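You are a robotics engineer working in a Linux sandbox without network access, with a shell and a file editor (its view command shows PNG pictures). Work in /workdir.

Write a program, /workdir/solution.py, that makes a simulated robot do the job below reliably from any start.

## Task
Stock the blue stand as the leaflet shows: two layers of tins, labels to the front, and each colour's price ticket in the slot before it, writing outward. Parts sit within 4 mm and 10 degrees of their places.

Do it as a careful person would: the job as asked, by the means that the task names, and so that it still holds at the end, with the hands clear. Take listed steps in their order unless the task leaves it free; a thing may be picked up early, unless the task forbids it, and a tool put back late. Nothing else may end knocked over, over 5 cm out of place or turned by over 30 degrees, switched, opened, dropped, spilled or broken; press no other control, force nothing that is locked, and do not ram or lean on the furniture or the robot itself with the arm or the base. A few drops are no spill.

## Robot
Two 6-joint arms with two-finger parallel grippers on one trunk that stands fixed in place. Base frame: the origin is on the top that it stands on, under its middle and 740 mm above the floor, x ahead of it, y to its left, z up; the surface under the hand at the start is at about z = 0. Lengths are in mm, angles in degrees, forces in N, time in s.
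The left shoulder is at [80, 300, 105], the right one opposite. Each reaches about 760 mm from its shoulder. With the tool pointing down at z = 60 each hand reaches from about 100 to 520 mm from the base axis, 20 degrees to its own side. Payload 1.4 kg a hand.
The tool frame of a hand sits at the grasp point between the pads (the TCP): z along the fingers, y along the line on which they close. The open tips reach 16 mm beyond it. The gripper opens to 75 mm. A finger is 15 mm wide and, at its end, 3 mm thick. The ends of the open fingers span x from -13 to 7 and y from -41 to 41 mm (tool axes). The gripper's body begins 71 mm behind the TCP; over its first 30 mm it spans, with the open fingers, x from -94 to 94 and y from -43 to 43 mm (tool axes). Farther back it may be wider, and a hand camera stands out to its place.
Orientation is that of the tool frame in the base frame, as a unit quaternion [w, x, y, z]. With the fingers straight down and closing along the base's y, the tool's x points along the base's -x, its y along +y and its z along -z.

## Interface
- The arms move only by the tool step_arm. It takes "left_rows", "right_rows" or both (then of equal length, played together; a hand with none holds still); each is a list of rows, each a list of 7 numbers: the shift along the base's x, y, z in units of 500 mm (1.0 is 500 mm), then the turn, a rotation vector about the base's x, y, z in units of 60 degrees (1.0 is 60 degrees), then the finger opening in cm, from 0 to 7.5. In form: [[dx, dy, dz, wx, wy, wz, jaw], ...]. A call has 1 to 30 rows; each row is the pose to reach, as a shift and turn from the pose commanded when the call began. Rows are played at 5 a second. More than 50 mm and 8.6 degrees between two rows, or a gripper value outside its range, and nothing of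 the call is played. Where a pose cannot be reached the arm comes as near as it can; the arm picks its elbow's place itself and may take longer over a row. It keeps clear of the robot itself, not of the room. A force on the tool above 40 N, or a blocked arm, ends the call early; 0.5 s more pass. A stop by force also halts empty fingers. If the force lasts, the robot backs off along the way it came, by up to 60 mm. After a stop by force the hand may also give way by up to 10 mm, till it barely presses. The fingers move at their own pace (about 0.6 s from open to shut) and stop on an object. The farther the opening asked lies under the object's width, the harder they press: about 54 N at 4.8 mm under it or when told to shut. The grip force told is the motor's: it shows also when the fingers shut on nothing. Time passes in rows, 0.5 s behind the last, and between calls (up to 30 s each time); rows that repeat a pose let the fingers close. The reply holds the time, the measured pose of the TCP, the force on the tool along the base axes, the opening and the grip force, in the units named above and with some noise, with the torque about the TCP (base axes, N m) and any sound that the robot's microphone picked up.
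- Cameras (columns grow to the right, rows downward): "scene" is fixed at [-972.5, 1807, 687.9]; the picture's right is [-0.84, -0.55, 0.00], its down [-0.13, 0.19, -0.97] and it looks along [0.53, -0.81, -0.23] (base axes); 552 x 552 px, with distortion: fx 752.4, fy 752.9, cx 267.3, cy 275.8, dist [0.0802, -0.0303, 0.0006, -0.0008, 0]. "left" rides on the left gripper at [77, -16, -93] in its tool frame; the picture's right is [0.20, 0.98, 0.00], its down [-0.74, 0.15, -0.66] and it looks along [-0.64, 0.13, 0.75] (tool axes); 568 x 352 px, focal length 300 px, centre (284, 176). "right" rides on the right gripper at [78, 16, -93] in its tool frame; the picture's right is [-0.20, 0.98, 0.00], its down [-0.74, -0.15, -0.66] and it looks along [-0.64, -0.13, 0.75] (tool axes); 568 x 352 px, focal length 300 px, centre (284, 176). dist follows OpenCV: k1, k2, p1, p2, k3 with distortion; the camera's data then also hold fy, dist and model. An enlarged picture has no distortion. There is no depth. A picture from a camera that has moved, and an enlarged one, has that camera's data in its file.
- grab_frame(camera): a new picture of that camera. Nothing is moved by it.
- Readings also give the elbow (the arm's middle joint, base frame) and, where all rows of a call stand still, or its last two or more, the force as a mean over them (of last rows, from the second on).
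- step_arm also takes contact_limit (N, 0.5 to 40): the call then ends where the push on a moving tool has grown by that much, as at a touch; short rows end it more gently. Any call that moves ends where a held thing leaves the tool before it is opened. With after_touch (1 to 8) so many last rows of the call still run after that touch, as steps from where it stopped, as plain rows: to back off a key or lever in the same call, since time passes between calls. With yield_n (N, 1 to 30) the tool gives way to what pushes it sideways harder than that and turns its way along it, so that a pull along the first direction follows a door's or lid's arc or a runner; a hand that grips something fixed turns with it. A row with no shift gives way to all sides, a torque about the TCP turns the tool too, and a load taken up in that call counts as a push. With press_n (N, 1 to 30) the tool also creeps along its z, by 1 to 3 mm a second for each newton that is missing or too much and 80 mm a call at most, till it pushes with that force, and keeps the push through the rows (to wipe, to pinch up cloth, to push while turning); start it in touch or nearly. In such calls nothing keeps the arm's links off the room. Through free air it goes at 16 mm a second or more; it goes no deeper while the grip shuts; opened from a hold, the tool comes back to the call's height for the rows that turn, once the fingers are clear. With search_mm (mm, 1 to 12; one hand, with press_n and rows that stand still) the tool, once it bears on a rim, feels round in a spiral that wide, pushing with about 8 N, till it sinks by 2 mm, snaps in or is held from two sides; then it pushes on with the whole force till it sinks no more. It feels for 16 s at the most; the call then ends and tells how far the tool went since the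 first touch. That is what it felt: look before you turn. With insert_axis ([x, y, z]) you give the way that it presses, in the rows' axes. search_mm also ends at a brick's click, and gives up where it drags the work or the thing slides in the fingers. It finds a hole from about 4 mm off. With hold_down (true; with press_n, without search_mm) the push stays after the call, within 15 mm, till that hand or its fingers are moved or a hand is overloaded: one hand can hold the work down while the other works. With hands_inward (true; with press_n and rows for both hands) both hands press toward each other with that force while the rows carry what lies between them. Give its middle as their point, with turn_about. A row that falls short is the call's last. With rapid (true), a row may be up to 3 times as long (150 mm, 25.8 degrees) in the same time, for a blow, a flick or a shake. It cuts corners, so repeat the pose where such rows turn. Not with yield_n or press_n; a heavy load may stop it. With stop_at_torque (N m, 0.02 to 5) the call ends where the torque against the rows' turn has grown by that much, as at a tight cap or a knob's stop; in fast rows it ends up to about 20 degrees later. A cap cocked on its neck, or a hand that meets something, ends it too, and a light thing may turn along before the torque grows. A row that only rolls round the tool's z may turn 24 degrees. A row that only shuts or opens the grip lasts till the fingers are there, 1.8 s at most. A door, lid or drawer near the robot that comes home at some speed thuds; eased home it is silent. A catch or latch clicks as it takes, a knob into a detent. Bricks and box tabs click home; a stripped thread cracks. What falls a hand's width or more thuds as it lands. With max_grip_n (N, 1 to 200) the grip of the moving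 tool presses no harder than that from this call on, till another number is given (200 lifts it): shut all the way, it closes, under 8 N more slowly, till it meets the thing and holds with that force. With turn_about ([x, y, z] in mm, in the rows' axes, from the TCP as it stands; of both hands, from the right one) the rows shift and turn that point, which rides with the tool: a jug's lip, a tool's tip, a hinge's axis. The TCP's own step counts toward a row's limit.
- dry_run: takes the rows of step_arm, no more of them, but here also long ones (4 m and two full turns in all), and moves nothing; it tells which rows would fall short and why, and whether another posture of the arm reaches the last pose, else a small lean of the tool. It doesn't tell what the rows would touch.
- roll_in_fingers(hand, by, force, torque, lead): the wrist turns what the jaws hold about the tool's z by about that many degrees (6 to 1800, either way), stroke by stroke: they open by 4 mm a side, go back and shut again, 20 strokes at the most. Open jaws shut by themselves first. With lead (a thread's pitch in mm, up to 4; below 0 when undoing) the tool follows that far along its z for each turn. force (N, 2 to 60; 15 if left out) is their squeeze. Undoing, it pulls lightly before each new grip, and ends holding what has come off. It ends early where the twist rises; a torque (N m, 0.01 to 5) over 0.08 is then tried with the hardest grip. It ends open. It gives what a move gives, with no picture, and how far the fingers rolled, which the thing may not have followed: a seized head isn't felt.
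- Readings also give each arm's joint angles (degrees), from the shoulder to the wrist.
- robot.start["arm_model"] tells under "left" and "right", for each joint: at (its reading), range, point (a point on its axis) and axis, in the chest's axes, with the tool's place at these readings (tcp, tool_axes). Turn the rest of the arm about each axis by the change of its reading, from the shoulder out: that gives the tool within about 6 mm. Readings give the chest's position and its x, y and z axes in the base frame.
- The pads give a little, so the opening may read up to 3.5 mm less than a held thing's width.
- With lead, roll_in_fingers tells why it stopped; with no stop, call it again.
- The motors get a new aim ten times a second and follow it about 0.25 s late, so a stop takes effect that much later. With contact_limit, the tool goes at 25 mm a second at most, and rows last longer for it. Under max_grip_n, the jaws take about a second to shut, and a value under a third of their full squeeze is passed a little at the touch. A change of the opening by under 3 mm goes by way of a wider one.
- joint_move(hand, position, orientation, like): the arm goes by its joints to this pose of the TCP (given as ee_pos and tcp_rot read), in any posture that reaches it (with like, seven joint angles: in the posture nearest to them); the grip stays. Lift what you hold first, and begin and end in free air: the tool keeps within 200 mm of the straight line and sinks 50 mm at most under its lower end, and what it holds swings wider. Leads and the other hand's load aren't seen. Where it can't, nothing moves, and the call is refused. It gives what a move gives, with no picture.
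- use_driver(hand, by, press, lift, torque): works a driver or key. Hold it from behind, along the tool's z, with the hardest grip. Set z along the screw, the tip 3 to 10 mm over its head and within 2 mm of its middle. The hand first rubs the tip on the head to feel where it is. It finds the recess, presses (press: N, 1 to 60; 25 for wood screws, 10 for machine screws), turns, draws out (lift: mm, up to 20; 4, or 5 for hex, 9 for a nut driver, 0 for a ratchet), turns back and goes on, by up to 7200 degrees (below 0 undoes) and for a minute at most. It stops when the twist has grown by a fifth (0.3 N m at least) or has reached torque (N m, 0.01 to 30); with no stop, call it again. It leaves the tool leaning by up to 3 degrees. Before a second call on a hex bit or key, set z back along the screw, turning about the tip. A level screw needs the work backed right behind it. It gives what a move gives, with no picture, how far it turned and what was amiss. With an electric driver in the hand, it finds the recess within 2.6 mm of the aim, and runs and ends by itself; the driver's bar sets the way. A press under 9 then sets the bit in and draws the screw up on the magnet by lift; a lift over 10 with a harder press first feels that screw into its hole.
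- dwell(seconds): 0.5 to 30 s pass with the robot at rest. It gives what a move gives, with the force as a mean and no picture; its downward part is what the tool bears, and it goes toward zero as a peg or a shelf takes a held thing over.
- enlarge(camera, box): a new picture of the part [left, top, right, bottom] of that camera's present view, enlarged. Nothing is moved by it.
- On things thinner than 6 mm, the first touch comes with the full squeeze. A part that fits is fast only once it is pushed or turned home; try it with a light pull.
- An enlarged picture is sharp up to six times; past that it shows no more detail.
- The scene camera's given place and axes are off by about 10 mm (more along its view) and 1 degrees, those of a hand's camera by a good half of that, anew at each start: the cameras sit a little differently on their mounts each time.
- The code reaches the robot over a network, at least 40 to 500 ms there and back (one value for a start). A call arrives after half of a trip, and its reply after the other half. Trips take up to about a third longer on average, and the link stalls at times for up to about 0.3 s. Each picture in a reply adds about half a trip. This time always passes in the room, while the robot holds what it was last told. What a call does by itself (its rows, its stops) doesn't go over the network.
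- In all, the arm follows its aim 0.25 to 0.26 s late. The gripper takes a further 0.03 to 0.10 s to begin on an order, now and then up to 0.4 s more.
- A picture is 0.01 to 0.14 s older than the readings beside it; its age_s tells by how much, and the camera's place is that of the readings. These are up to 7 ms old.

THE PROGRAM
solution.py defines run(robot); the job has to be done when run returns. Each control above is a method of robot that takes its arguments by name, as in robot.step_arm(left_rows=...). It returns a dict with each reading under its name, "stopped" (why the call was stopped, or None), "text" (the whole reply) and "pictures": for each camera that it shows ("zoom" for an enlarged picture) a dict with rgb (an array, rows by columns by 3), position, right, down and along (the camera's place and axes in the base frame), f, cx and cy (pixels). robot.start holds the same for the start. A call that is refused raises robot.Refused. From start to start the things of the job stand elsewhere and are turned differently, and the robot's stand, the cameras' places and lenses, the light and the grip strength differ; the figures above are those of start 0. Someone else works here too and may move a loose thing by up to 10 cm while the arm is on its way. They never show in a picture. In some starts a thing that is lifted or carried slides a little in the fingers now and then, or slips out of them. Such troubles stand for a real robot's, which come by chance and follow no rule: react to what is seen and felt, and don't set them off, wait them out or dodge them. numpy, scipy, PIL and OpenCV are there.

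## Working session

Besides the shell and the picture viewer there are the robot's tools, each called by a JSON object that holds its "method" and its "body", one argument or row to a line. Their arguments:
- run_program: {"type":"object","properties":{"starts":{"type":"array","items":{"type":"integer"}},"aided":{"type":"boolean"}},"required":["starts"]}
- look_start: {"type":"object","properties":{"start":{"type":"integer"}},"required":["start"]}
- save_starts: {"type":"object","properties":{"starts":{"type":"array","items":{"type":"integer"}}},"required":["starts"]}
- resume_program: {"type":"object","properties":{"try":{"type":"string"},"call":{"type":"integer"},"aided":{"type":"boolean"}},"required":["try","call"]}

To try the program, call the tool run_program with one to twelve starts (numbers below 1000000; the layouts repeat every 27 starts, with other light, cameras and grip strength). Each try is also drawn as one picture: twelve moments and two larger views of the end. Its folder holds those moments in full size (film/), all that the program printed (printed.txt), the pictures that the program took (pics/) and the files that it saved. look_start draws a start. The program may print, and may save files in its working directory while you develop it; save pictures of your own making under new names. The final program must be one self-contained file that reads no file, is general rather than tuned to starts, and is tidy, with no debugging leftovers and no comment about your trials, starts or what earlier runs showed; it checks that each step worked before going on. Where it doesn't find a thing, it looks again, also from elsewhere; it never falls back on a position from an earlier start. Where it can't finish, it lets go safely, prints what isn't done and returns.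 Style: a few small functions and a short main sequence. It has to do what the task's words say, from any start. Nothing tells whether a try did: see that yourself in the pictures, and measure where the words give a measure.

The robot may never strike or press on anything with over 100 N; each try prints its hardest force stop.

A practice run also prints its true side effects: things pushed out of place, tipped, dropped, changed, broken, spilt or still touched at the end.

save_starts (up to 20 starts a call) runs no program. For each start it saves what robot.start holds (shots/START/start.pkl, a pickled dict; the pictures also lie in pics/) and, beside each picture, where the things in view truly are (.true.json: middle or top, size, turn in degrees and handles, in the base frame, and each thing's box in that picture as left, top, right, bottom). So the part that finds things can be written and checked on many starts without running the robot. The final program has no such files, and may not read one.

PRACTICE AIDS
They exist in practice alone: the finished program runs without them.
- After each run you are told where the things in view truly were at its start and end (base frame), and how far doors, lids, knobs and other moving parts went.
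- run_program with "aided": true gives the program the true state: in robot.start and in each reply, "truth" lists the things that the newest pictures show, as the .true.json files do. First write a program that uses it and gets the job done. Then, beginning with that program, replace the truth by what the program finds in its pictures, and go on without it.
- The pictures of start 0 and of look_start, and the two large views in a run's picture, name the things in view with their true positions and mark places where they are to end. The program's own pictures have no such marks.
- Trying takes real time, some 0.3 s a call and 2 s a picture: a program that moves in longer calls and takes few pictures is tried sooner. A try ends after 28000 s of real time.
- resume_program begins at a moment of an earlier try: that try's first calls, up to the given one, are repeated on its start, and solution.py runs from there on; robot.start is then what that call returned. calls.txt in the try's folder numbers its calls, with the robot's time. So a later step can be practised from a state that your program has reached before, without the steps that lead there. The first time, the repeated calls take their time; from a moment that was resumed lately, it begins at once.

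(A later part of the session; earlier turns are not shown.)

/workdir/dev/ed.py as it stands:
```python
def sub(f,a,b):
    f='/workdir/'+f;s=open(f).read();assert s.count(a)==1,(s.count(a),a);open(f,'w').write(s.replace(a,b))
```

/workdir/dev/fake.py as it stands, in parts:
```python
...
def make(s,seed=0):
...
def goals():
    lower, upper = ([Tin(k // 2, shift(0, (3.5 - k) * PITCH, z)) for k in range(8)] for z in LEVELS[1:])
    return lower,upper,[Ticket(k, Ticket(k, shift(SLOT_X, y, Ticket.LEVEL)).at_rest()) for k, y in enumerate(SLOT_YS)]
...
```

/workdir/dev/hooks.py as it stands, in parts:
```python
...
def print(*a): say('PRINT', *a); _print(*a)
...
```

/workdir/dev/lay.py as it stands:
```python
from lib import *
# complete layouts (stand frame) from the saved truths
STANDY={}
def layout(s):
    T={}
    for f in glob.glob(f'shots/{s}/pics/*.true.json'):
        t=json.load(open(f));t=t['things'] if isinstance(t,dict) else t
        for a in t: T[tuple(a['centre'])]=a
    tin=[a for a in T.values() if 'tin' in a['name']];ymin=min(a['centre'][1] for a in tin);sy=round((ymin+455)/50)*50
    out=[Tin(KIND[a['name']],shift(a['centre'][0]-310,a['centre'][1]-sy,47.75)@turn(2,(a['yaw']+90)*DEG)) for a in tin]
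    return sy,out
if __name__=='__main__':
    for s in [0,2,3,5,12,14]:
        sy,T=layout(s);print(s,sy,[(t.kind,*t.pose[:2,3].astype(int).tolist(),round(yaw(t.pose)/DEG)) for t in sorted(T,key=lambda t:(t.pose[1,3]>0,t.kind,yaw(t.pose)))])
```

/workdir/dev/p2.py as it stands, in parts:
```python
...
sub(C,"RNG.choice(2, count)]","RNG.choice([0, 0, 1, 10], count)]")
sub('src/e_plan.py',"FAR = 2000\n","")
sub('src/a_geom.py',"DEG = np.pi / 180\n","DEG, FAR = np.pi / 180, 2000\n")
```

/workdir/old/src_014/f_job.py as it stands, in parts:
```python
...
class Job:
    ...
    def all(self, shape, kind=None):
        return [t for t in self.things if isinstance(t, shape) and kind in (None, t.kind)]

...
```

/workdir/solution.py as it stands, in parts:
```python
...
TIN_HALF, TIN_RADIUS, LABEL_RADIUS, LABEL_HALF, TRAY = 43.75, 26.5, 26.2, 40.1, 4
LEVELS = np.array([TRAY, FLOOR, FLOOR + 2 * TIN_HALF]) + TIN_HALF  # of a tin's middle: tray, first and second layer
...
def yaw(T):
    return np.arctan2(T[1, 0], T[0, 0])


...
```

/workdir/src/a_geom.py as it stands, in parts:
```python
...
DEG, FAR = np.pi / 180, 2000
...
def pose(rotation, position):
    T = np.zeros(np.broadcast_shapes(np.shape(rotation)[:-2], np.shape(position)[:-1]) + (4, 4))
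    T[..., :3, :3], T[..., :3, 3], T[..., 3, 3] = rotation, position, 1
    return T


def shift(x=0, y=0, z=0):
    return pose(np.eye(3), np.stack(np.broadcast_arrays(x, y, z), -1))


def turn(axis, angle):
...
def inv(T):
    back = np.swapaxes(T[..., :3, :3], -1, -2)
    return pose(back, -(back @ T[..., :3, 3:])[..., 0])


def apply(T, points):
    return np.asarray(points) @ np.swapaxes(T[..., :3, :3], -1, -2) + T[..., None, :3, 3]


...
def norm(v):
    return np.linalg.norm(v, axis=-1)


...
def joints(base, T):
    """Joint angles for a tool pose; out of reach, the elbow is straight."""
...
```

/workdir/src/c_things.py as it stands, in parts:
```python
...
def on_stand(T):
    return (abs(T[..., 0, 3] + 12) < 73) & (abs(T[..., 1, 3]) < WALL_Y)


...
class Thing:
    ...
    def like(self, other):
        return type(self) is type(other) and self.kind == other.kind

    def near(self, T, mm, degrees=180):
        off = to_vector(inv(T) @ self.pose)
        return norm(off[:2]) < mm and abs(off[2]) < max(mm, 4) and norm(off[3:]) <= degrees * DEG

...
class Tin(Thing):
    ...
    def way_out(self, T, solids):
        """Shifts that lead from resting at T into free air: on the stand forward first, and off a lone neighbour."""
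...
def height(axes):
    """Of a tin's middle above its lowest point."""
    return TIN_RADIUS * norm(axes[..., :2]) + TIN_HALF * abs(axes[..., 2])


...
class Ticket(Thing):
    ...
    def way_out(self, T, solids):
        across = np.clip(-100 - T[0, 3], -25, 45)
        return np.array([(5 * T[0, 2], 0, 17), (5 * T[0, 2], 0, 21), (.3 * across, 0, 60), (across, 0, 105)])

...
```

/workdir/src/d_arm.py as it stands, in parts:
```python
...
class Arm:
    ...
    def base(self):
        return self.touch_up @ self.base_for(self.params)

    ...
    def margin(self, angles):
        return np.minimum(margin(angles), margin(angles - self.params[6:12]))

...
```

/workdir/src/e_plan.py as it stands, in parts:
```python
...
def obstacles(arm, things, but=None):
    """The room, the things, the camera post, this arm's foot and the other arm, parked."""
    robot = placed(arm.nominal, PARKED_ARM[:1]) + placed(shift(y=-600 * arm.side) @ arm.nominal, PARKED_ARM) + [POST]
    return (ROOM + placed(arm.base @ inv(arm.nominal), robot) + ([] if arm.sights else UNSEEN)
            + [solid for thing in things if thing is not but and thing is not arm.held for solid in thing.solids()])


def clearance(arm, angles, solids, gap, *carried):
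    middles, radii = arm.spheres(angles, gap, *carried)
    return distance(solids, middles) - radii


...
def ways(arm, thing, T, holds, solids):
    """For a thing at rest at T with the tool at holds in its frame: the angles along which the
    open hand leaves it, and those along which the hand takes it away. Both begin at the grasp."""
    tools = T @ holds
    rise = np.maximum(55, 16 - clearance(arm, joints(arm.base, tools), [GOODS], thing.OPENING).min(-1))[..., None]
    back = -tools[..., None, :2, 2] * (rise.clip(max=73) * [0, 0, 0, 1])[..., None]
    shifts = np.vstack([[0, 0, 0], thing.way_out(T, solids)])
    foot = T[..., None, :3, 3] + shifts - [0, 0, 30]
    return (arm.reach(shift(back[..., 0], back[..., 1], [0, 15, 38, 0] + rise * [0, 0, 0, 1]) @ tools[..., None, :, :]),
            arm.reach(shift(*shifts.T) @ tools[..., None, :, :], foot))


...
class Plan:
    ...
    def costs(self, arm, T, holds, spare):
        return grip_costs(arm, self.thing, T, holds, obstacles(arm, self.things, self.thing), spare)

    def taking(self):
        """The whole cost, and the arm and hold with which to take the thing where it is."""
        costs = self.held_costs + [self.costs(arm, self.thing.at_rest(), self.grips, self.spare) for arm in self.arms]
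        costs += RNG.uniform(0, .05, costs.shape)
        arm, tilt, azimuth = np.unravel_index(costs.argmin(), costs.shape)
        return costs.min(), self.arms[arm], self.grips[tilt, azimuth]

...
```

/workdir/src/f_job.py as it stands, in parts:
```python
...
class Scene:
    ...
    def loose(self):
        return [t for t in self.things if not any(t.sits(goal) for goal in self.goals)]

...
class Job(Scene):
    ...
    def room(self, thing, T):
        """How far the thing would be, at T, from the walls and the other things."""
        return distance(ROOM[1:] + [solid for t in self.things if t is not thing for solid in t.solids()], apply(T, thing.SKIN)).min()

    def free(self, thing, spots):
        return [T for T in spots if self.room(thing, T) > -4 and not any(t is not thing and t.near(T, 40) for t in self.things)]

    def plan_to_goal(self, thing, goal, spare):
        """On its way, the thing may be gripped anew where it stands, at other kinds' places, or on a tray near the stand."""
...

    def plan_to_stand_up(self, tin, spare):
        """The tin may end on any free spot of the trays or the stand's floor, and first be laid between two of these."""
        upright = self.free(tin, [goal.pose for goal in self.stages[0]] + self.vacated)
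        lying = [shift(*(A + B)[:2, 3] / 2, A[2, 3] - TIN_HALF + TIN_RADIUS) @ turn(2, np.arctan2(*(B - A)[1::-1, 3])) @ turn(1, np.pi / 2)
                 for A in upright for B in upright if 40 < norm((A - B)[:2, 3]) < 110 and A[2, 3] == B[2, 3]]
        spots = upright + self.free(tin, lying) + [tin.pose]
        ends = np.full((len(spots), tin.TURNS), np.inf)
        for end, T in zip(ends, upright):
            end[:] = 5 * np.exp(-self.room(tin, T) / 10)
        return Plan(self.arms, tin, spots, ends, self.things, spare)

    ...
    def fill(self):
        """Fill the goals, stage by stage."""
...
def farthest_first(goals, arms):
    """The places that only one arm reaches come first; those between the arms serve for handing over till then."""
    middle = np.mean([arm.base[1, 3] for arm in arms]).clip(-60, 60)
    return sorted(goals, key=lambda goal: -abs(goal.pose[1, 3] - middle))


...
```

```bash
cd /workdir; cat > dev/fake2.py <<'E'
# planner test with one tin knocked into a random posture after some carry
from fake import *
def drop(job,rg,mode):
    L=[t for t in job.loose() if isinstance(t,Tin) and not on_stand(t.pose)];t=L[rg.integers(len(L))]
    sites=np.array([T[:2,3] for T in job.start if T[1,3]*t.pose[1,3]>0]);job.vacated.append(t.pose)
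    for _ in range(3000):
        h,roll=rg.uniform(0,7,2);tilt=90
        if mode=='tray': w=rg.dirichlet(np.ones(8)*.25);xy=sites.mean(0)+1.05*(w@sites-sites.mean(0));z=4
        elif mode=='flip': w=rg.dirichlet(np.ones(8)*.25);xy=w@sites;z=4;tilt=180
        elif mode=='lean': w=rg.dirichlet(np.ones(8)*.25);xy=w@sites;z=4;tilt=rg.choice([rg.uniform(15,75),rg.uniform(105,150)])
        elif mode=='stand':
            xy=rg.uniform([-8,-190],[8,190]);h=rg.choice([90,-90])*DEG+rg.normal()*.15;z=105.5 if len(job.stages)>1 else 18
        elif mode=='table': xy=rg.uniform([-200,-450],[250,450]);z=0
        R=turn(2,h)@turn(1,tilt*DEG)@turn(2,roll);T=shift(*xy,z+height(R[:3,2]))@R
        if mode=='table' and (abs(xy[1])<290 and xy[0]>-120 or norm(sites-xy).min()<110 or norm(-sites*[-1,1]-xy).min()<110 or min(norm(a.base[:2,3]-xy) for a in job.arms)<130): continue
        if job.room(t,T)>-2.2 and not any(o is not t and o.near(T,45) for o in job.things): t.pose=T;return t
for s in map(int,sys.argv[2:]):
    rg=np.random.default_rng(s);job,st,sy=make(s%27 if s%27!=7 else 8,s);t0=time.time();G=goals();mode=sys.argv[1];job.start=[t.pose for t in job.things if isinstance(t,Tin)]
    # skip ahead: k goals are filled already
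    k=rg.integers(0,15);order=farthest_first(G[0],job.arms)+farthest_first(G[1],job.arms)
    for g in order[:k]:
        t=max([t for t in job.things if t.like(g) and not on_stand(t.pose)],key=lambda t:abs((t.pose-g.pose)[1,3])*(1 if g.pose[2,3]<100 else -1));job.vacated.append(t.pose);t.pose=g.pose
    job.stages=[order[:8]]+[order[8:]]*(k>=8)
    t=drop(job,rg,mode)
    if t is None: print(s,'no drop');continue
    T=t.pose
    try:
        job.fill();job.stages=[order[:8],order[8:]];job.fill();r='ok'
    except (Trouble,KeyError) as e: r='FAIL %s %s'%(e,job.goal)
    print(s,mode,k,sy,T[:3,3].round(),T[:3,2].round(2),r,'cpu %ds'%(time.time()-t0),' '.join(o for o in st['ops'] if 'F' in o),''.join('!' if o=='!' else 'F' if 'F' in o else '.' for o in st['ops']),flush=True)
E
sleep 240; cat dev/o1.txt dev/o2.txt | cut -c1-330
```

```text
0 -50 ok 29 737s cpu 78s OL20 OR20 OL28 gR20 YL28 YR20 gR28 gL20 YL20 rR0 rR20 | OR20 OR28 OR20 gL20 YL28 YR20 gL10 YR28 YL28 rR20 rL20 | rR15 YR15 gR15 OR15 |
1 -50 ok 32 774s cpu 81s OL20 OR20 OL28 gR28 YL28 YR20 gR50 gL20 YL20 rR0 rR20 | OR20 OR28 OR20 gL20 YL20 YR20 gL-15 gL20 YR-15 YR20 rR20 rL28 | ! gL15 ! OR15 YL45 rR15 |
2 -150 ok 31 789s cpu 73s OL20 OR20 OL20 OR20 YL20 YR20 gR20 YR28 gR50 gL20 rR10 rR20 | OR20 OR10 OR20 YR28 gL20 YL28 YR20 gL28 gR20 rR20 rL20 | YR-20 YR15 gL15 OR10 rR15 |
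3 50 ok 30 780s cpu 84s gR28 gL20 gR20 gL20 rR20 rL20 OL20 rR20 OL20 YL20 YL20 YL10 | gL20 gL10 rR36 OR20 rL28 OR20 OR20 YL28 YL20 YR-15 YR20 | rL10 OR15 YR15 gL15 |
4 -50 ok 29 725s cpu 78s OL20 OR20 OL36 gR28 YL20 YR20 gL0 YL20 rR0 rR20 | OR20 OR28 OR20 gL20 YL28 YR20 gR36 gL20 YR36 YL28 rL20 rR28 | YL40 gL15 OR15 rR15 |
5 50 ok 29 735s cpu 76s gR28 gL20 gR28 OL20 rR20 rL20 OL20 rR20 YL20 YL20 YL10 | gL20 gL10 OR20 rL20 OR20 OR20 rR28 YL20 YL20 YR-15 YR20 | rL10 YL15 OL15 gL15 |
6 -150 FAIL 'no way' green tin at y 138, z 149 26 594s cpu 55s OL10 OR20 OL20 OR20 YL28 YR20 gR20 YR28 gR28 gL20 rR10 rR10 | OR20 OR10 OR20 YR28 gL20 YR-15 YR10 ! rR10 ! rL28 ! !
8 -150 ok 30 773s cpu 52s OL20 OR20 OL20 OR20 YL28 YR20 gR20 YL28 gR50 gL20 rR10 rR10 | OR20 OR20 YL20 YR20 gL20 YR-15 YR20 gL28 gR20 rR20 rL28 | YR5 gR15 rR15 OR10 |
9 -150 ok 30 763s cpu 53s OL20 OR20 OL20 OR20 YL20 YR20 gR20 YR28 gR28 gL20 rR20 rR10 | OR20 OR0 OR20 YR28 gL20 YL36 YR20 gL28 gR20 rR20 rL28 | YR5 gL40 OR10 rR15 |
10 -50 ok 29 734s cpu 54s OL20 OR20 OL36 gR20 YL28 YR20 gR50 gL20 YL20 rR0 rR20 | OR20 OR20 OR20 gL20 YL20 YR20 gL20 YR28 YL28 rL20 rR10 | YL25 gL15 rL15 OR15 |
11 -50 ok 31 777s cpu 60s OL20 OR20 OL20 OR20 gR28 YL-15 YR20 gR28 gL20 YL20 rR0 rR20 | OR20 OR20 OR20 gL20 YL20 YR20 gL-15 gL20 YR36 YL28 rL20 rR20 | rR20 YR15 OR15 gR15 |
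12 -150 ok 30 729s cpu 55s OL20 OR20 OL20 OR20 YL28 YR20 gR20 YR28 gR28 gL20 rR20 rR10 | OR20 OR10 OR28 YR28 gL20 YL28 YR20 gL-15 gL20 rR20 rR20 | YR10 gR15 OR10 rR15 |
14 -50 ok 29 717s cpu 75s OL20 OR20 OL28 gR20 YL20 YR20 gR28 gL20 YR0 rR0 rR20 | OR20 OR20 gL20 YL28 gL28 YL36 YR20 rR0 rR20 rL36 rL28 | YL25 gL15 rR15 OR15 |
15 -150 ok 29 736s cpu 76s OL20 OR20 OL20 OR20 YL28 YR20 gR20 YR28 gR28 gL20 rR20 rR10 | OR20 OR10 OR20 YR28 gL20 YR28 gL28 gR20 rR10 rL20 | YR10 gR0 OR10 rL15 |
16 -150 ok 31 797s cpu 70s OL20 OR20 OR28 YL28 YR20 gR20 YR28 gR28 gL20 rR20 rR10 | OR20 OR0 OR20 YL20 YR20 gL20 YL28 YR20 gL28 gR20 rR20 rL28 | YR-10 YR10 gL25 OR10 rL15 |
17 -50 ok 30 769s cpu 76s OL20 OR20 OL28 gR28 YL28 YR20 gR28 gL20 YL20 rR0 rR20 | OR20 OR20 OR20 gL20 YL20 YR20 gL10 YR28 YL28 rR20 rL20 rL20 | YR15 rR15 gL15 OR15 |
18 -100 ok 30 790s cpu 82s OL20 OR20 OL20 OR20 YL20 YR20 gR20 YL20 gR50 gL20 rR10 rR10 | OR20 OR28 YL36 YR20 gL20 YR-15 YR20 gL28 gR28 rR20 rL28 | YL30 gL15 OR15 rL15 |
19 -50 ok 29 736s cpu 78s OL20 OR20 OL36 gR28 YL28 YR20 gR28 gL20 YL20 rR0 rR20 | OR20 OR20 OR20 gL20 YL20 YR20 gL10 YR36 YL28 rL20 rR20 | YR15 gL15 rR15 OR15 |
20 -150 ok 31 773s cpu 59s OL20 OR20 OL20 OR20 YL28 YR20 gR20 YR28 gR50 gL20 rR20 rR10 | OR20 OR20 OR20 YL20 YR20 gL20 YL28 YR20 gL20 gL20 rR20 rL28 | YR5 gR5 OR10 rR15 |
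21 -50 ok 31 789s cpu 54s OL20 OR20 OL20 OR20 gR28 YL28 YR20 gR28 gL20 YL20 rR0 rR20 | OR20 OR20 OR20 gL20 YL20 YR20 gL20 YR36 YL28 rR20 rL20 rL28 | YL35 rR15 gL15 OR15 |
22 -50 ok 30 769s cpu 53s OL20 OR20 OL28 gR28 YL20 YR20 gR28 gL20 YL20 rR0 rR20 | OR20 OR20 OR20 gL20 YL28 YR20 gL20 YR36 YL28 rR20 rL36 rL28 | YR15 gR10 rL10 OR15 |
23 -100 ok 31 782s cpu 56s OL20 OR20 OL20 OR20 YL28 YR20 gR20 YL20 gR28 gL20 rR10 rR10 | OR20 OR36 OR20 YL28 YR20 gL20 YR36 YL36 gL28 gR28 rR20 rL28 | YR15 gR0 OR15 rR15 |
24 -150 ok 29 731s cpu 56s OL20 OR20 OL20 OR20 YL28 YR20 gR20 YR28 gR28 gL20 rR0 rR10 | OR20 OR0 OR28 YR28 gL20 YL36 gL-15 gL20 rL28 rR10 | YR15 gR5 OR10 rL15 |
25 50 ok 28 733s cpu 51s gR28 gL20 gR28 OL20 rR20 rL20 OL20 rR20 YL28 YL20 YL10 | gL20 gL20 OR20 rL20 OR20 rR28 YL20 YL20 YR-15 YR20 | rL15 YL15 OR15 gL15 |
```

```bash
cd /workdir; export OMP_NUM_THREADS=1 PYTHONPATH=$PYTHONPATH:dev; cat > /tmp/q.py <<'E'
from fake import *
np.set_printoptions(precision=1,suppress=True,linewidth=220)
job,st,sy=make(6);G=goals();job.stages=[farthest_first(G[0],job.arms)];job.fill();job.stages.append(farthest_first(G[1],job.arms))
g=G[1][1]
for a in job.arms: print(a.base[:3,3],a.params[9:12]/DEG)
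for t in job.loose():
    if t.like(g):
        for sp in (4,1.5,0):
            p=job.plan_to_goal(t,g,sp);print(t.pose[:3,3],yaw(t.pose)/DEG,sp,p.taking()[0],[T[:3,3] for T in p.spots],np.isfinite(p.to_go).sum(1),[np.isfinite(p.costs(a,t.pose,p.grips,sp)).sum(1) for a in job.arms])
E
python3 /tmp/q.py;  tail -4 dev/o1.txt dev/o2.txt | cut -c1-300
```

```text
[-238.6  457.1  105. ] [-6.4 -0.3  2.5]
[-236.2 -147.4  105. ] [3.7 0.7 1.4]
[-124.   464.    47.8] 25.999999999999996 4 inf [array([  0. , 138.8, 149.2]), array([   0. , -194.2,  149.2]), array([   0. , -138.8,  149.2]), array([  0. , -83.2, 149.2]), array([  0. , -27.8, 149.2]), array([  0. ,  27.8, 149.2]), array([  0. ,  83.2, 149.2]), array([-124. ,  464. ,   47.8]), array([-47.4, 343.1,  47.8])] [36 36 36 36 36 36 36  0 36] [array([0, 0, 0, 0, 0, 0, 0, 0, 0]), array([0, 0, 0, 0, 0, 0, 0, 0, 0])]
[-124.   464.    47.8] 25.999999999999996 1.5 inf [array([  0. , 138.8, 149.2]), array([   0. , -194.2,  149.2]), array([   0. , -138.8,  149.2]), array([  0. , -83.2, 149.2]), array([  0. , -27.8, 149.2]), array([  0. ,  27.8, 149.2]), array([  0. ,  83.2, 149.2]), array([-124. ,  464. ,   47.8]), array([-47.4, 343.1,  47.8])] [36 36 36 36 36 36 36  0 36] [array([0, 0, 0, 0, 0, 0, 0, 0, 0]), array([0, 0, 0, 0, 0, 0, 0, 0, 0])]
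[-124.   464.    47.8] 25.999999999999996 0 inf [array([  0. , 138.8, 149.2]), array([   0. , -194.2,  149.2]), array([   0. , -138.8,  149.2]), array([  0. , -83.2, 149.2]), array([  0. , -27.8, 149.2]), array([  0. ,  27.8, 149.2]), array([  0. ,  83.2, 149.2]), array([-124. ,  464. ,   47.8]), array([-47.4, 343.1,  47.8])] [36 36 36 36 36 36 36  0 36] [array([0, 0, 0, 0, 0, 0, 0, 0, 0]), array([0, 0, 0, 0, 0, 0, 0, 0, 0])]
[ 24.7 388.2  47.8] 63.0 4 5.3376153497902035 [array([  0. , 138.8, 149.2]), array([   0. , -194.2,  149.2]), array([   0. , -138.8,  149.2]), array([  0. , -83.2, 149.2]), array([  0. , -27.8, 149.2]), array([  0. ,  27.8, 149.2]), array([  0. ,  83.2, 149.2]), array([ 24.7, 388.2,  47.8]), array([-47.4, 343.1,  47.8])] [36 36 36 36 36 36 36 36 36] [array([ 0,  0, 17, 21, 23, 21, 16,  7,  3]), array([0, 0, 0, 0, 0, 0, 0, 0, 0])]
[ 24.7 388.2  47.8] 63.0 1.5 5.348080130162923 [array([  0. , 138.8, 149.2]), array([   0. , -194.2,  149.2]), array([   0. , -138.8,  149.2]), array([  0. , -83.2, 149.2]), array([  0. , -27.8, 149.2]), array([  0. ,  27.8, 149.2]), array([  0. ,  83.2, 149.2]), array([ 24.7, 388.2,  47.8]), array([-47.4, 343.1,  47.8])] [36 36 36 36 36 36 36 36 36] [array([ 0,  0, 21, 25, 23, 21, 17,  9,  3]), array([0, 0, 0, 0, 0, 0, 0, 0, 2])]
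[ 24.7 388.2  47.8] 63.0 0 5.341090283242025 [array([  0. , 138.8, 149.2]), array([   0. , -194.2,  149.2]), array([   0. , -138.8,  149.2]), array([  0. , -83.2, 149.2]), array([  0. , -27.8, 149.2]), array([  0. ,  27.8, 149.2]), array([  0. ,  83.2, 149.2]), array([ 24.7, 388.2,  47.8]), array([-47.4, 343.1,  47.8])] [36 36 36 36 36 36 36 36 36] [array([ 0,  1, 21, 25, 23, 21, 18,  9,  3]), array([0, 0, 0, 0, 0, 0, 0, 0, 2])]tail: option used in invalid context -- 4
```

```bash
cd /workdir; export OMP_NUM_THREADS=1 PYTHONPATH=$PYTHONPATH:dev; for f in dev/o1.txt dev/o2.txt; do tail -n 4 $f | cut -c1-200; done; grep bearings runs/014_start6/say.txt runs/019_start114/say.txt; cat > /tmp/q.py <<'E'
from fake import *
np.set_printoptions(precision=1,suppress=True,linewidth=220)
job,st,sy=make(6);arm=job.arms[0]
thing=[t for t in job.things if t.near(shift(-124,464,48),10)][0];job.things=[thing];T=thing.pose;solids=obstacles(arm,job.things,thing)
holds=thing.GRIPS[:9];tools=T@holds
near = arm.margin(joints(arm.base, shift(z=np.array([-3, 9])) @ tools[..., None, :, :])).min(-1);able=near>0
empty,laden=ways(arm,thing,T,holds[able],solids)
r=clearance(arm, empty[:, [0, 2, 3]], solids + [RIMS], 75);l=clearance(arm, laden[:, 1:], solids, thing.WIDTH, apply(inv(holds[able]), thing.SKIN)[:, None]);l[...,-40:]+=12
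for k,(i,j) in enumerate(np.argwhere(able)):
    if min(r[k].min(),l[k].min())>-8: print(i,j,near[i,j].round(1),r[k].min(-1),r[k].argmin(-1),l[k].min(-1),l[k].argmin(-1),arm.margin(empty[k]),arm.margin(laden[k]))
E
python3 /tmp/q.py
```

```text
real	15m52.478s
user	14m34.928s
sys	0m1.654s
23 -100 ok 31 782s cpu 56s OL20 OR20 OL20 OR20 YL28 YR20 gR20 YL20 gR28 gL20 rR10 rR10 | OR20 OR36 OR20 YL28 YR20 gL20 YR36 YL36 gL28 gR28 rR20 rL28 | YR15 gR0 OR15 rR15 |
24 -150 ok 29 731s cpu 56s OL20 OR20 OL20 OR20 YL28 YR20 gR20 YR28 gR28 gL20 rR0 rR10 | OR20 OR0 OR28 YR28 gL20 YL36 gL-15 gL20 rL28 rR10 | YR15 gR5 OR10 rL15 |
25 50 ok 28 733s cpu 51s gR28 gL20 gR28 OL20 rR20 rL20 OL20 rR20 YL28 YL20 YL10 | gL20 gL20 OR20 rL20 OR20 rR28 YL20 YL20 YR-15 YR20 | rL15 YL15 OR15 gL15 |
26 -50 ok 29 746s cpu 129s OL20 OR20 OL28 gR28 YL28 YR20 gR50 gL20 YL20 rR0 rR20 | OR20 OR20 OR20 gL20 YL28 YR20 gL10 YR-15 YR20 rR20 rL20 | YR15 gL15 rL15 OR15 |
runs/019_start114/say.txt:  67  26 bearings left [[0, 0, 2, 0], [1, 1, 0, 1]] [-246.9  445.4  101.8] [-0.3 -0.   1.3 -1.9  3.4] [-5.5 -4.7 -6.5]
runs/019_start114/say.txt: 144  50 bearings right [[0, 2, 2, 2], [1, 1, 0, 1]] [-255.  -149.5  102.5] [ 0.2 -0.2 -1.3 -0.8 -0.8] [  1.3   1.1 -10.2]
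1 31 0.2 [20.2 18.5 29. ] [31 27 27] [17.2 10.  -3.9  6.6] [95 47 40 35] [3.6 3.4 3.5 2.8] [ 3.6  3.3  2.7 -1.  -7.1]
2 26 6.2 [ 4.9 -0.7  3.8] [47 43 43] [14.4 -6.  -7.8  2.7] [47 43 40 35] [8.5 4.7 2.9 2.8] [ 8.5  7.   2.5 -1.9 -5.5]
2 28 6.2 [19.1  8.7 18.6] [33 47 43] [20.   5.8 -7.8 -0.9] [60 47 40 35] [8.5 4.7 3.3 2.6] [ 8.5  6.9  2.8 -0.2 -3.8]
2 30 5.9 [19.9 18.2 27.4] [31 31 27] [20.  15.2 -7.3  3.1] [60 47 40 35] [8.1 4.4 3.3 2.9] [ 8.1  6.6  3.   1.2 -2.5]
2 31 5.7 [13.9 16.4 21.3] [31 27 27] [20.  20.3 -4.   7.4] [60 31 40 35] [8.  4.2 3.3 2.9] [ 8.   6.5  3.   1.5 -2.1]
2 32 5.6 [ 9.  13.2 18.1] [31 27 27] [19.7 18.   1.6 12.2] [31 31 40 35] [7.8 4.1 3.2 3. ] [ 7.8  6.3  3.   1.6 -2. ]
2 33 5.5 [ 5.5 11.2 15.8] [31 28 24] [16.5 16.6  4.9 14.8] [31 31 64 63] [7.8 4.1 3.2 3. ] [ 7.8  6.3  3.   1.7 -1.9]
2 34 5.5 [-4.9  5.6 10.2] [28 25 22] [ 6.   7.7  5.8 15.7] [28 28 99 63] [7.8 4.  3.2 3. ] [ 7.8  6.3  3.   1.8 -1.9]
3 25 6.5 [-3.6 -3.7 -1.3] [47 43 43] [ 7.2 -7.8 -3.3  5.8] [47 43 40 35] [8.6 5.1 2.9 2.7] [ 8.6  7.2  2.6 -2.1 -5.5]
3 26 7.5 [-4.2 -2.9 -0.6] [47 43 40] [ 5.9  3.1 -2.8  4.3] [47 43 40 35] [9.7 6.1 3.  2.7] [ 9.7  8.2  2.8 -1.  -4.5]
3 27 8.4 [0.  3.5 3.4] [47 43 40] [ 8.3  9.1 -2.   4.4] [47 43 40 35] [10.6  7.   2.9  2.6] [10.6  9.1  3.1 -0.  -3.6]
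3 28 9.2 [ 3.5 11.2  6.5] [58 43 43] [ 9.5 12.4 -4.   5.5] [58 47 40 35] [11.3  7.8  2.5  3.3] [11.3  9.9  3.2  0.8 -2.8]
3 29 9.8 [ 3.5 14.5 10.3] [58 47 43] [ 9.5 17.4 -2.8  8.9] [58 47 40 35] [11.9  8.4  3.1  2.8] [11.9 10.5  3.8  1.7 -2.2]
3 30 10.3 [ 3.5 14.5 16.6] [58 31 27] [ 9.5 19.1 -1.4 13.1] [58 31 40 35] [12.4  8.8  3.6  3.3] [12.4 11.   4.3  2.5 -1.7]
3 31 10.6 [ 3.5 12.8 15.5] [58 27 27] [ 9.5 16.7  7.2 17.8] [58 31 40 35] [12.8  9.2  3.9  2.5] [12.8 11.4  4.6  2.6 -1.3]
3 32 10.9 [ 3.5 10.9 14.5] [58 27 24] [ 9.5 15.4 12.8 20.1] [58 31 40 63] [13.1  9.5  4.2  2.8] [13.1 11.6  4.8  2.9 -1. ]
3 33 11.0 [ 3.5 10.3 14.3] [58 27 27] [ 9.5 15.2 18.4 20.5] [58 31 64 63] [13.2  9.6  4.3  2.9] [13.2 11.7  5.   3.  -0.7]
3 34 11.0 [-3.4  6.  12. ] [28 25 22] [ 7.6 11.5 18.8 20.9] [28 28 64 63] [13.2  9.6  4.3  2.9] [13.2 11.8  5.   3.1 -0.7]
4 28 10.1 [-3.6  4.8 -2.6] [47 43 40] [-0.7  9.6 -1.6 10.1] [58 47 40 35] [12.2  8.8  3.9  3.3] [12.2 10.8  4.5  1.2 -2.6]
4 29 11.4 [-7.1 10.1  2.8] [58 43 40] [-6.8  9.6  1.8 13.9] [58 47 40 35] [13.4 10.1  5.1  3.4] [13.4 12.1  5.8  2.3 -1.4]
5 1 10.8 [-0.9  6.2 -0.9] [28 58 24] [ 4.   4.1 22.3 26. ] [31 58 22 21] [10.8 10.8  8.6  3.3] [10.8 10.8  9.2  2.7  0.2]
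5 2 11.2 [-5.4  5.8 -6.1] [31 27 24] [ 0.2  5.7  7.7 21.4] [31 31 24 19] [11.2 11.2  6.8  2.4] [11.2 11.2  7.4  2.8 -0.9]
```

```bash
cd /workdir; export OMP_NUM_THREADS=1 PYTHONPATH=$PYTHONPATH:dev; cat > /tmp/e.py <<'E'
from ed import sub
sub('src/e_plan.py',"""    shifts = np.vstack([[0, 0, 0], thing.way_out(T, solids)])
    foot = T[..., None, :3, 3] + shifts - [0, 0, 30]
""","""    shifts, away = np.vstack([np.zeros(3), thing.way_out(T, solids)]), (T - arm.base)[:2, 3]
    shifts[-1, :2] += away / norm(away) * np.clip(160 - norm(away), 0, 30)  # the arm cannot lift high right at its foot
    foot = T[:3, 3] + shifts - [0, 0, 30]
""")
E
python3 /tmp/e.py; (python3 dev/fake.py 6;  timeout 450 python3 dev/fake2.py stand 1 2 3 4 5 6 8 9 10 11 12) > dev/o1.txt 2>&1 & (timeout 540 python3 dev/fake2.py tray 1 2 3 4 5 6 8 9 10 11 12 13 14 15 16) > dev/o2.txt 2>&1; wait; cat dev/o1.txt dev/o2.txt | cut -c1-330
```

```text
6 -150 ok 32 817s cpu 72s OL20 OR20 OL20 OR20 YL28 YR20 gR20 YR28 gR28 gL20 rR10 rR10 | OR20 OR10 OR20 YR28 gL20 YR-15 YR10 ! gL0 gL28 rR10 rL28 | YR-10 YR10 gL40 OR5 rL15 |
Traceback (most recent call last):
  File "/workdir/dev/fake2.py", line 23, in <module>
    job.stages=[order[:8]]+[order[8:]]*(k>=8)
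                           ~~~~~~~~~~~^^~~~~~
TypeError: can't multiply sequence by non-int of type 'numpy.bool'
Traceback (most recent call last):
  File "/workdir/dev/fake2.py", line 23, in <module>
    job.stages=[order[:8]]+[order[8:]]*(k>=8)
                           ~~~~~~~~~~~^^~~~~~
TypeError: can't multiply sequence by non-int of type 'numpy.bool'
```

```bash
cd /workdir; export OMP_NUM_THREADS=1 PYTHONPATH=$PYTHONPATH:dev; sed -i 's/\*(k>=8)/*int(k>=8)/' dev/fake2.py;  (timeout 500 python3 dev/fake2.py stand 1 2 3 4 5 6 8 9 10 11 12) > dev/o1.txt 2>&1 & (timeout 500 python3 dev/fake2.py tray 1 2 3 4 5 6 8 9 10 11 12 13 14 15 16) > dev/o2.txt 2>&1; wait; cat dev/o1.txt dev/o2.txt | cut -c1-330
```

```text
1 no drop
2 stand 12 -150 [ -7.  38. 132.] [-0.05 -1.    0.  ] ok cpu 17s gR-76F gR-50F F.F...
3 stand 12 50 [ -6. -41. 132.] [0.05 1.   0.  ] ok cpu 18s rL-76F rL-50F F.F.....
4 stand 10 -50 [ -7.  41. 132.] [0.09 1.   0.  ] ok cpu 33s YR90F YR-76F YR-50F F....FF....
5 stand 10 50 [  -3. -170.  132.] [0.08 1.   0.  ] ok cpu 15s YL-50F F......
6 stand 6 -150 [-6. 63. 44.] [ 0.36 -0.93  0.  ] FAIL 'no way' red tin at y 83, z 61 cpu 17s  !!!!
8 stand 10 -150 [  5. 141. 132.] [0.14 0.99 0.  ] ok cpu 18s gL-50F F........
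9 stand 6 -150 [-1. 59. 44.] [0.11 0.99 0.  ] FAIL 'no way' red tin at y 83, z 61 cpu 16s  !!!!
10 stand 11 -50 [ -6.   5. 132.] [-0.13  0.99  0.  ] ok cpu 14s YL-50F F......
11 stand 2 -50 [  2. -50.  44.] [-0.01 -1.    0.  ] ok cpu 49s gR-90F gR-50F FF..................
12 stand 9 -150 [ -5. -57. 132.] [0.09 1.   0.  ] ok cpu 23s OR90F OR50F FF.........
1 tray 7 -50 [-58. 463.  31.] [0.93 0.36 0.  ] ok cpu 43s gL104F gL50F ......!F!F.....
2 tray 12 -150 [ 60. 438.  31.] [-0.4  -0.91  0.  ] ok cpu 14s gL-50F .F....
3 tray 12 50 [ -74. -384.   30.] [-0.46  0.89  0.  ] ok cpu 19s rR-90F rR-50F .FF....
4 tray 10 -50 [ 70. 419.  30.] [-0.91 -0.42  0.  ] ok cpu 21s YL-50F ....F...
5 tray 10 50 [ 10. 393.  31.] [0.9  0.43 0.  ] ok cpu 32s YL90F YL-50F .....FF.
6 tray 6 -150 [-68. 418.  31.] [0.26 0.96 0.  ] ok cpu 40s gL90F gL50F ........FF...
8 tray 10 -150 [  4. 429.  31.] [0.81 0.59 0.  ] ok cpu 34s gL104F gL-90F gL-50F .....FFF...
9 tray 6 -150 [ 59. 402.  31.] [-0.89 -0.45  0.  ] ok cpu 37s YL-76F YL50F ........FF......
10 tray 11 -50 [ 12. 342.  31.] [0.12 0.99 0.  ] ok cpu 24s YL-90F YL-50F ...FF....
11 tray 2 -50 [  27. -440.   31.] [0.13 0.99 0.  ] ok cpu 59s gR-50F .............F......
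12 tray 9 -150 [  50. -283.   30.] [0.94 0.34 0.  ] ok cpu 69s OR130F OL50F !.!.!..!.!.!.!.FF!.!.
13 tray 13 -100 [ 46. 362.  31.] [ 0.96 -0.29  0.  ] ok cpu 16s rL90F rR-50F ..FF.
14 tray 2 -50 [111. 394.  31.] [-0.95 -0.33  0.  ] ok cpu 42s YL-50F .............F.....
15 tray 13 -150 [  1. 346.  31.] [ 0.84 -0.54  0.  ] ok cpu 22s rL90F rR-50F ...FF.
```

```bash
cd /workdir; export OMP_NUM_THREADS=1 PYTHONPATH=$PYTHONPATH:dev; cat > /tmp/e.py <<'E'
from ed import sub
sub('dev/fake2.py',"    T=t.pose\n","""    T=t.pose
    if os.environ.get('DBG'):
        np.set_printoptions(precision=1,suppress=True,linewidth=220)
        p=job.plan_to_stand_up(t,0);print('take',[np.isfinite(p.costs(a,t.pose,p.grips,0)).sum(1) for a in job.arms]);print('held',np.isfinite(p.held_costs).sum(2))
        for V,g in zip(p.spots,p.to_go): print(V[:3,3],V[:3,2],g.min(),[''.join('.#'[int(x)] for x in np.isfinite(p.costs(a,V,p.grips,0)).any(1)) for a in job.arms])
        continue
""")
E
python3 /tmp/e.py; DBG=1 python3 dev/fake2.py stand 6 9
```

```text
take [array([0, 0, 0, 0, 0, 0, 0, 0, 0, 0, 0, 0, 0, 1, 0, 0, 0, 0, 0, 0, 0, 0, 0]), array([0, 0, 0, 0, 0, 0, 0, 0, 0, 0, 0, 0, 1, 0, 0, 0, 0, 0, 2, 0, 0, 0, 0])]
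held [[ 0 36 36 36 36 36 36 36 36 36 36  0  0  0  0  0  0  0  0  0  0  0  0]
 [36 36 36 36 36 36 36 36 36 36 36  0  0  0  0  0 36  0  0  0  0  0  0]]
[ 0.  27.8 61.8] [0. 0. 1.] 4.764257431030273 ['..#..#####.............', '..######.#.............']
[ 0.  83.2 61.8] [0. 0. 1.] 4.764256954193115 ['...#####...............', '..########.............']
[-48.2 426.2  47.8] [0. 0. 1.] 0.27669739723205566 ['..########.............', '.......................']
[-121.3  383.    47.8] [0. 0. 1.] 0.26680102944374084 ['.#######...............', '.......###.............']
[ 23.9 470.3  47.8] [0. 0. 1.] 0.3102818727493286 ['..##..#####............', '.......................']
[  30.8 -451.8   47.8] [0. 0. 1.] 0.23681558668613434 ['.......................', '..#...####.............']
[-117.1 -455.    47.8] [0. 0. 1.] 0.30258873105049133 ['.......................', '####..#.###.....#......']
[-120.  -373.    47.8] [0. 0. 1.] 0.2631215751171112 ['.......................', '###########.....#......']
[-124.   464.    47.8] [0. 0. 1.] 0.11187365651130676 ['.###...................', '.......................']
[ 0.  55.5 44.5] [0. 1. 0.] inf ['..................##...', '...........###.........']
[ 0.  55.5 44.5] [ 0. -1.  0.] inf ['............##.........', '..................###..']
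[-84.8 404.6  30.5] [-0.9 -0.5  0. ] inf ['.................###...', '.......................']
[-12.1 448.3  30.5] [0.9 0.5 0. ] inf ['..............#........', '.......................']
[-86.1 445.1  30.5] [-0.9  0.4  0. ] inf ['...................#...', '.......................']
[-84.8 404.6  30.5] [0.9 0.5 0. ] inf ['............###........', '.......................']
[-122.7  423.5   30.5] [-0.  1.  0.] inf ['............##.....#...', '.......................']
[-12.1 448.3  30.5] [-0.9 -0.5  0. ] inf ['.................#.....', '.......................']
[-118.6 -414.    30.5] [-0.  1.  0.] inf ['.......................', '..................#....']
[-118.6 -414.    30.5] [ 0. -1.  0.] inf ['.......................', '.............#.........']
[-86.1 445.1  30.5] [ 0.9 -0.4  0. ] inf ['............#..........', '.......................']
[-122.7  423.5   30.5] [ 0. -1.  0.] inf ['............#.....##...', '.......................']
[-6.1 63.4 44.5] [ 0.4 -0.9  0. ] inf ['.............#.........', '............#.....#....']
take [array([0, 0, 0, 0, 0, 0, 0, 0, 0, 0, 0, 0, 0, 0, 0, 0, 0, 0, 2, 1, 0, 0, 0]), array([0, 0, 0, 0, 0, 0, 0, 0, 0, 0, 0, 0, 2, 2, 0, 0, 0, 0, 0, 0, 0, 0, 0])]
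held [[ 0  0 36 36 36 36 36 36 36 36 36  0  0  0  0  0  0  0  0  0  0  0  0]
 [36 36 36 36 36 36 36 36 36 36 36  0  0  0  0  0 36  0  0  0  0  0  0]]
[ 0.  27.8 61.8] [0. 0. 1.] 4.764257431030273 ['..#..#####.............', '..######.#.............']
[ 0.  83.2 61.8] [0. 0. 1.] 4.764256954193115 ['...#####...............', '..########.............']
[ 51.4 409.   47.8] [0. 0. 1.] 0.27669650316238403 ['..########.............', '.......................']
[-30.  384.8  47.8] [0. 0. 1.] 0.3291231691837311 ['..#########............', '.......###.............']
[132.1 434.4  47.8] [0. 0. 1.] 0.3102818727493286 ['..#########............', '.......................']
[ 108.5 -445.5   47.8] [0. 0. 1.] 0.23681484162807465 ['.......................', '..#...####.............']
[ -39.3 -453.8   47.8] [0. 0. 1.] 0.27784308791160583 ['.......................', '..#...#.###............']
[ -45.  -372.    47.8] [0. 0. 1.] 0.2631215751171112 ['.......................', '###########.....#......']
[ 98.3 271.8  47.8] [0. 0. 1.] 1.6229193210601807 ['..########.............', '.......#...............']
[ 0.  55.5 44.5] [0. 1. 0.] inf ['..................##...', '...........###......#..']
[ 0.  55.5 44.5] [ 0. -1.  0.] inf ['............##.........', '...........#......###..']
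[ 10.7 396.9  30.5] [-1.  -0.3  0. ] inf ['.......................', '.......................']
[ 91.7 421.7  30.5] [1.  0.3 0. ] inf ['............###........', '.......................']
[ 10.7 396.9  30.5] [1.  0.3 0. ] inf ['.......................', '.......................']
[ 91.7 421.7  30.5] [-1.  -0.3  0. ] inf ['.................###...', '.......................']
[ -42.1 -412.9   30.5] [-0.1  1.   0. ] inf ['.......................', '..................#....']
[ -42.1 -412.9   30.5] [ 0.1 -1.   0. ] inf ['.......................', '.............#.........']
[-1.2 58.5 44.5] [0.1 1.  0. ] inf ['..................##...', '............##.........']
```

```bash
cd /workdir; python3 -c "
import cv2,numpy as np
ims=[cv2.imread(f'shots/{s}/pics/000_scene.png') for s in (6,9,3)]
ims=[cv2.resize(i[130:400,60:480],None,fx=1.9,fy=1.9,interpolation=cv2.INTER_CUBIC) for i in ims]
import glob
f=sorted(glob.glob('runs/019_start114/film/*'));print(f[-3:])
g=cv2.resize(cv2.imread(f[0]),ims[0].shape[1::-1])
cv2.imwrite('dev/a.png',np.vstack([np.hstack(ims[:2]),np.hstack([ims[2],g])]))"
```

```text
['runs/019_start114/film/09_1039s.png', 'runs/019_start114/film/10_1216s.png', 'runs/019_start114/film/11_1371s.png']
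```

View /workdir/dev/a.png

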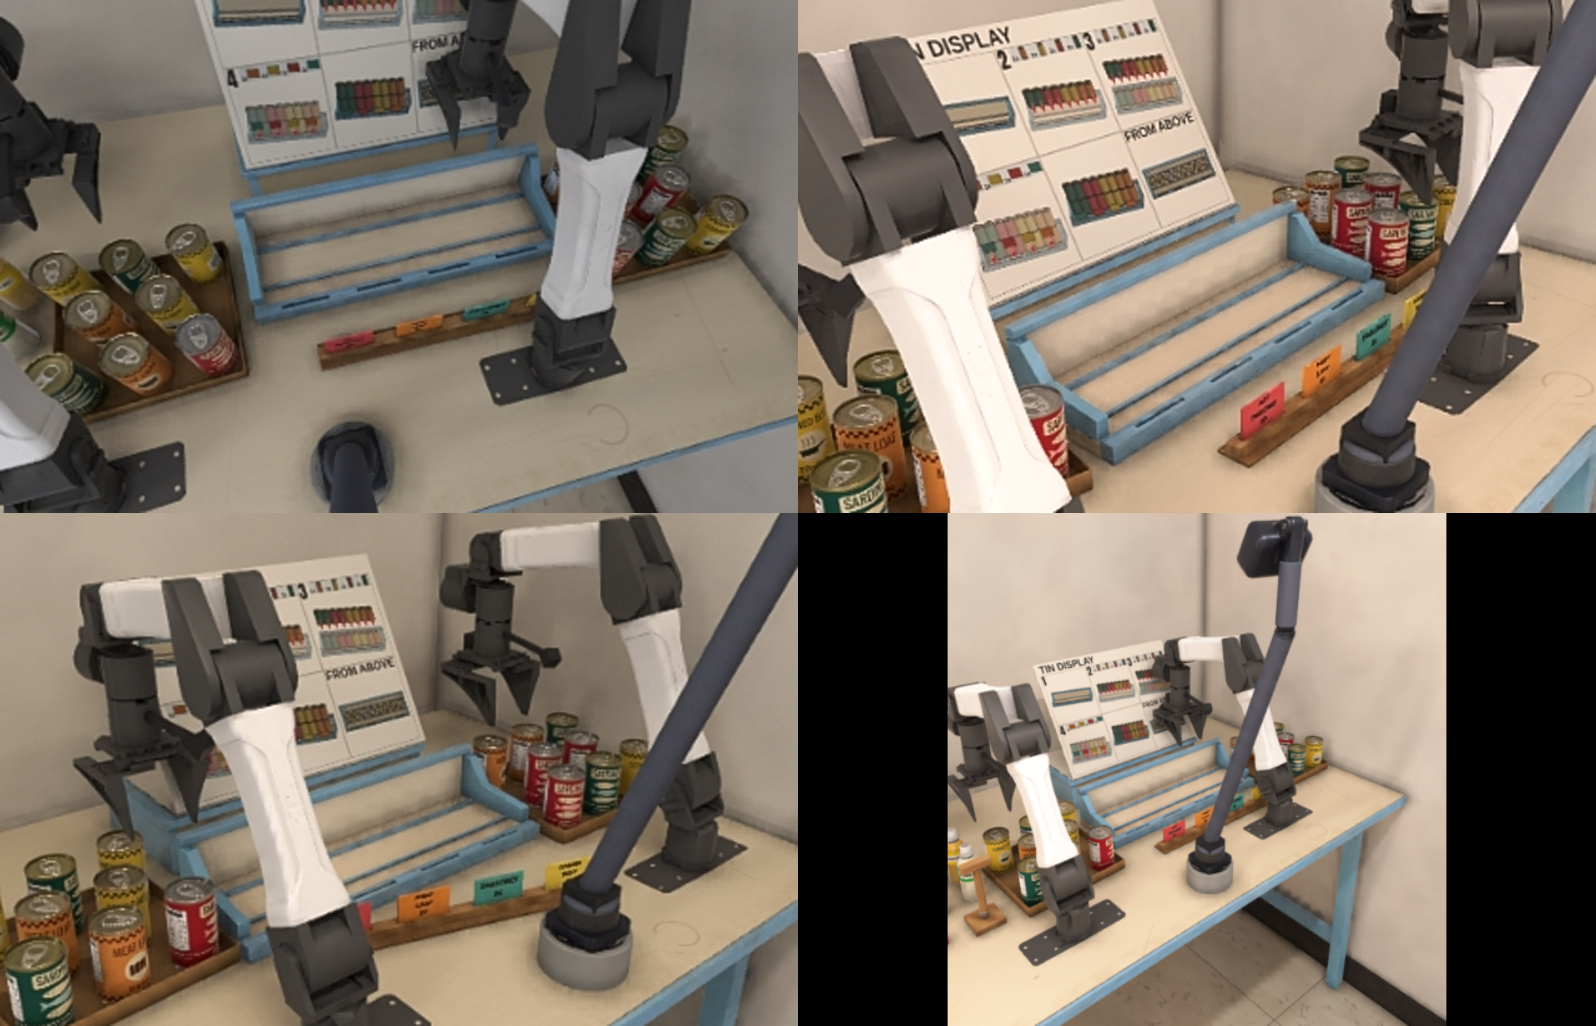

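```bash
cd /workdir; export OMP_NUM_THREADS=1 PYTHONPATH=$PYTHONPATH:dev; cat > /tmp/e.py <<'E'
from ed import sub
f='src/f_job.py'
sub(f,'''    def plan_to_stand_up(self, tin, spare):
        """The tin may end on any free spot of the trays or the stand's floor, and first be laid between two of these."""
        upright = self.free(tin, [goal.pose for goal in self.stages[0]] + self.vacated)
''','''    def bare_spots(self):
        """Spots on the table behind and before each tray, clear of the arms' feet."""
        sites, spots = np.array(self.vacated + [t.pose for t in self.things])[:, :2, 3], []
        for side in 1, -1:
            xs = sites[sites[:, 1] * side > 250, 0]
            spots += [shift(np.median(xs) + way * x, side * y, TIN_HALF)
                      for x, y in ((185, 320), (185, 400), (245, 360)) for way in (1, -1) if len(xs) > 4]
        return [T for T in spots if T[0, 3] > -300 and all(norm((T - arm.base)[:2, 3]) > 170 for arm in self.arms)]

    def plan_to_stand_up(self, tin, spare):
        """The tin may end on any free spot of the stand's floor, the trays or the table, and first be laid between two."""
        upright = self.free(tin, [goal.pose for goal in self.stages[0]] + self.vacated + self.bare_spots())
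''')
sub(f,"end[:] = 5 * np.exp(-self.room(tin, T) / 10)","end[:] = 5 * np.exp(-self.room(tin, T) / 10) + 2 * (T[2, 3] < LEVELS[0])")
E
python3 /tmp/e.py; (timeout 560 python3 dev/fake2.py stand 6 9 14 15 16 17 18 19 20 21 22 23 24 25 26 27 28 29) > dev/o1.txt 2>&1 & (timeout 200 python3 dev/fake2.py flip 2 3 4 5 6 8;timeout 180 python3 dev/fake2.py table 2 3 4 5 8 10;timeout 180 python3 dev/fake2.py lean 2 3 4 5 8 10) > dev/o2.txt 2>&1; wait; cat dev/o1.txt dev/o2.txt | cut -c1-230
```

```text
6 stand 6 -150 [-6. 63. 44.] [ 0.36 -0.93  0.  ] FAIL 'no way' red tin at y 83, z 61 cpu 13s  !!!!
9 stand 6 -150 [-1. 59. 44.] [0.11 0.99 0.  ] FAIL 'no way' red tin at y 83, z 61 cpu 13s  !!!!
14 stand 2 -50 [ 6. 54. 44.] [-0.  1.  0.] ok cpu 41s YR90F YL-50F FF..................
15 stand 13 -150 [  8. 107. 132.] [-0.31  0.95  0.  ] ok cpu 25s rL-76F rL-50F F...F..
16 stand 8 -150 [ -2.  46. 132.] [-0.08  1.    0.  ] ok cpu 21s gL-50F F............
17 stand 11 -50 [ -5. -14. 132.] [ 0.16 -0.99  0.  ] ok cpu 24s YR-76F YR-50F F...F....
18 stand 13 -100 [ -6.  48. 132.] [-0.12 -0.99  0.  ] ok cpu 15s gR-76F gR-50F FF....
19 stand 8 -50 [ -7. -72. 132.] [-0.09  1.    0.  ] ok cpu 26s gL-15F !F...........
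20 stand 13 -150 [ -1.  53. 132.] [-0.02  1.    0.  ] ok cpu 29s rR90F rR-50F F...F.
21 stand 4 -50 [-7. 50. 44.] [-0.12 -0.99  0.  ] ok cpu 36s rR-50F !F...............
22 stand 11 -50 [  2. -15. 132.] [-0.14  0.99  0.  ] ok cpu 21s gR90F gR50F F.F........
23 stand 0 -100 [-6. 58. 44.] [ 0.14 -0.99  0.  ] ok cpu 62s YR-62F F........................
24 stand 5 -150 [-1. 82. 44.] [0.26 0.96 0.  ] ok cpu 53s rL-90F rL-50F F.............F..
25 no drop
26 stand 12 -50 [  3. 119. 132.] [0.01 1.   0.  ] ok cpu 19s gL-62F gL-50F FF......
27 stand 0 -50 [ -3. 164.  44.] [0.03 1.   0.  ] ok cpu 56s YL-90F YL-50F FF......................
28 stand 9 -50 [  5. -65. 132.] [0.05 1.   0.  ] ok cpu 61s YR90F YR-76F YR-50F !!.!!.F.....FF....
29 stand 14 -150 [ -0.  63. 132.] [-0.1  1.   0. ] ok cpu 28s rR104F rR-50F F.F.
2 flip 12 -150 [ 57. 434.  48.] [-0. -0. -1.] ok cpu 27s gR-130F gR-90F gR-50F .FFF...
leave: something is in the way
leave: something is in the way
leave: something is in the way
3 flip 12 50 [  50. -310.   48.] [-0.  0. -1.] FAIL 'no way' red tin at y 27, z 149 cpu 10s rR-130F .F
4 flip 10 -50 [ 67. 416.  48.] [-0. -0. -1.] ok cpu 56s YL-130F YL-50F ....!.!.!!FF.
5 flip 10 50 [ 10. 392.  48.] [ 0.  0. -1.] ok cpu 27s YL-130F YL-50F .....FF.
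6 flip 6 -150 [-67. 416.  48.] [ 0.  0. -1.] ok cpu 50s gL-130F gL-104F gL-62F gL-50F ........FFFF....
2 table 12 -150 [-159.   90.   27.] [-0.5   0.87  0.  ] ok cpu 29s gL-90F gL-50F .!FF....
3 table 12 50 [ 186. -336.   27.] [0.21 0.98 0.  ] ok cpu 71s rR-90F rR-50F .!.!.!.!!FF..
4 table 10 -50 [233. 346.  27.] [0.37 0.93 0.  ] ok cpu 33s YL-90F YL-50F ....!FF...
5 table 10 50 [203. 335.  27.] [ 0.98 -0.19  0.  ] ok cpu 29s YL130F YL50F .....FF.
2 lean 12 -150 [  3. 388.  49.] [-0.85 -0.13 -0.5 ] ok cpu 20s gL-90F gL-50F .FF....
3 lean 12 50 [ -37. -378.   54.] [-0.35  0.62 -0.7 ] ok cpu 18s rR-90F rR-50F .FF.....
4 lean 10 -50 [ 67. 416.  44.] [-0.85 -0.4  -0.36] ok cpu 23s YL-90F YL-50F ....FF...
5 lean 10 50 [ 19. 392.  47.] [-0.86 -0.26 -0.44] ok cpu 25s YL-90F YL-50F .....FF..
8 lean 10 -150 [  6. 427.  55.] [ 0.45  0.33 -0.83] ok cpu 38s gL130F gL90F gL-90F gL-50F .....FFFF...
10 lean 11 -50 [ 11. 344.  46.] [0.11 0.91 0.4 ] ok cpu 17s YL50F ...F....
```

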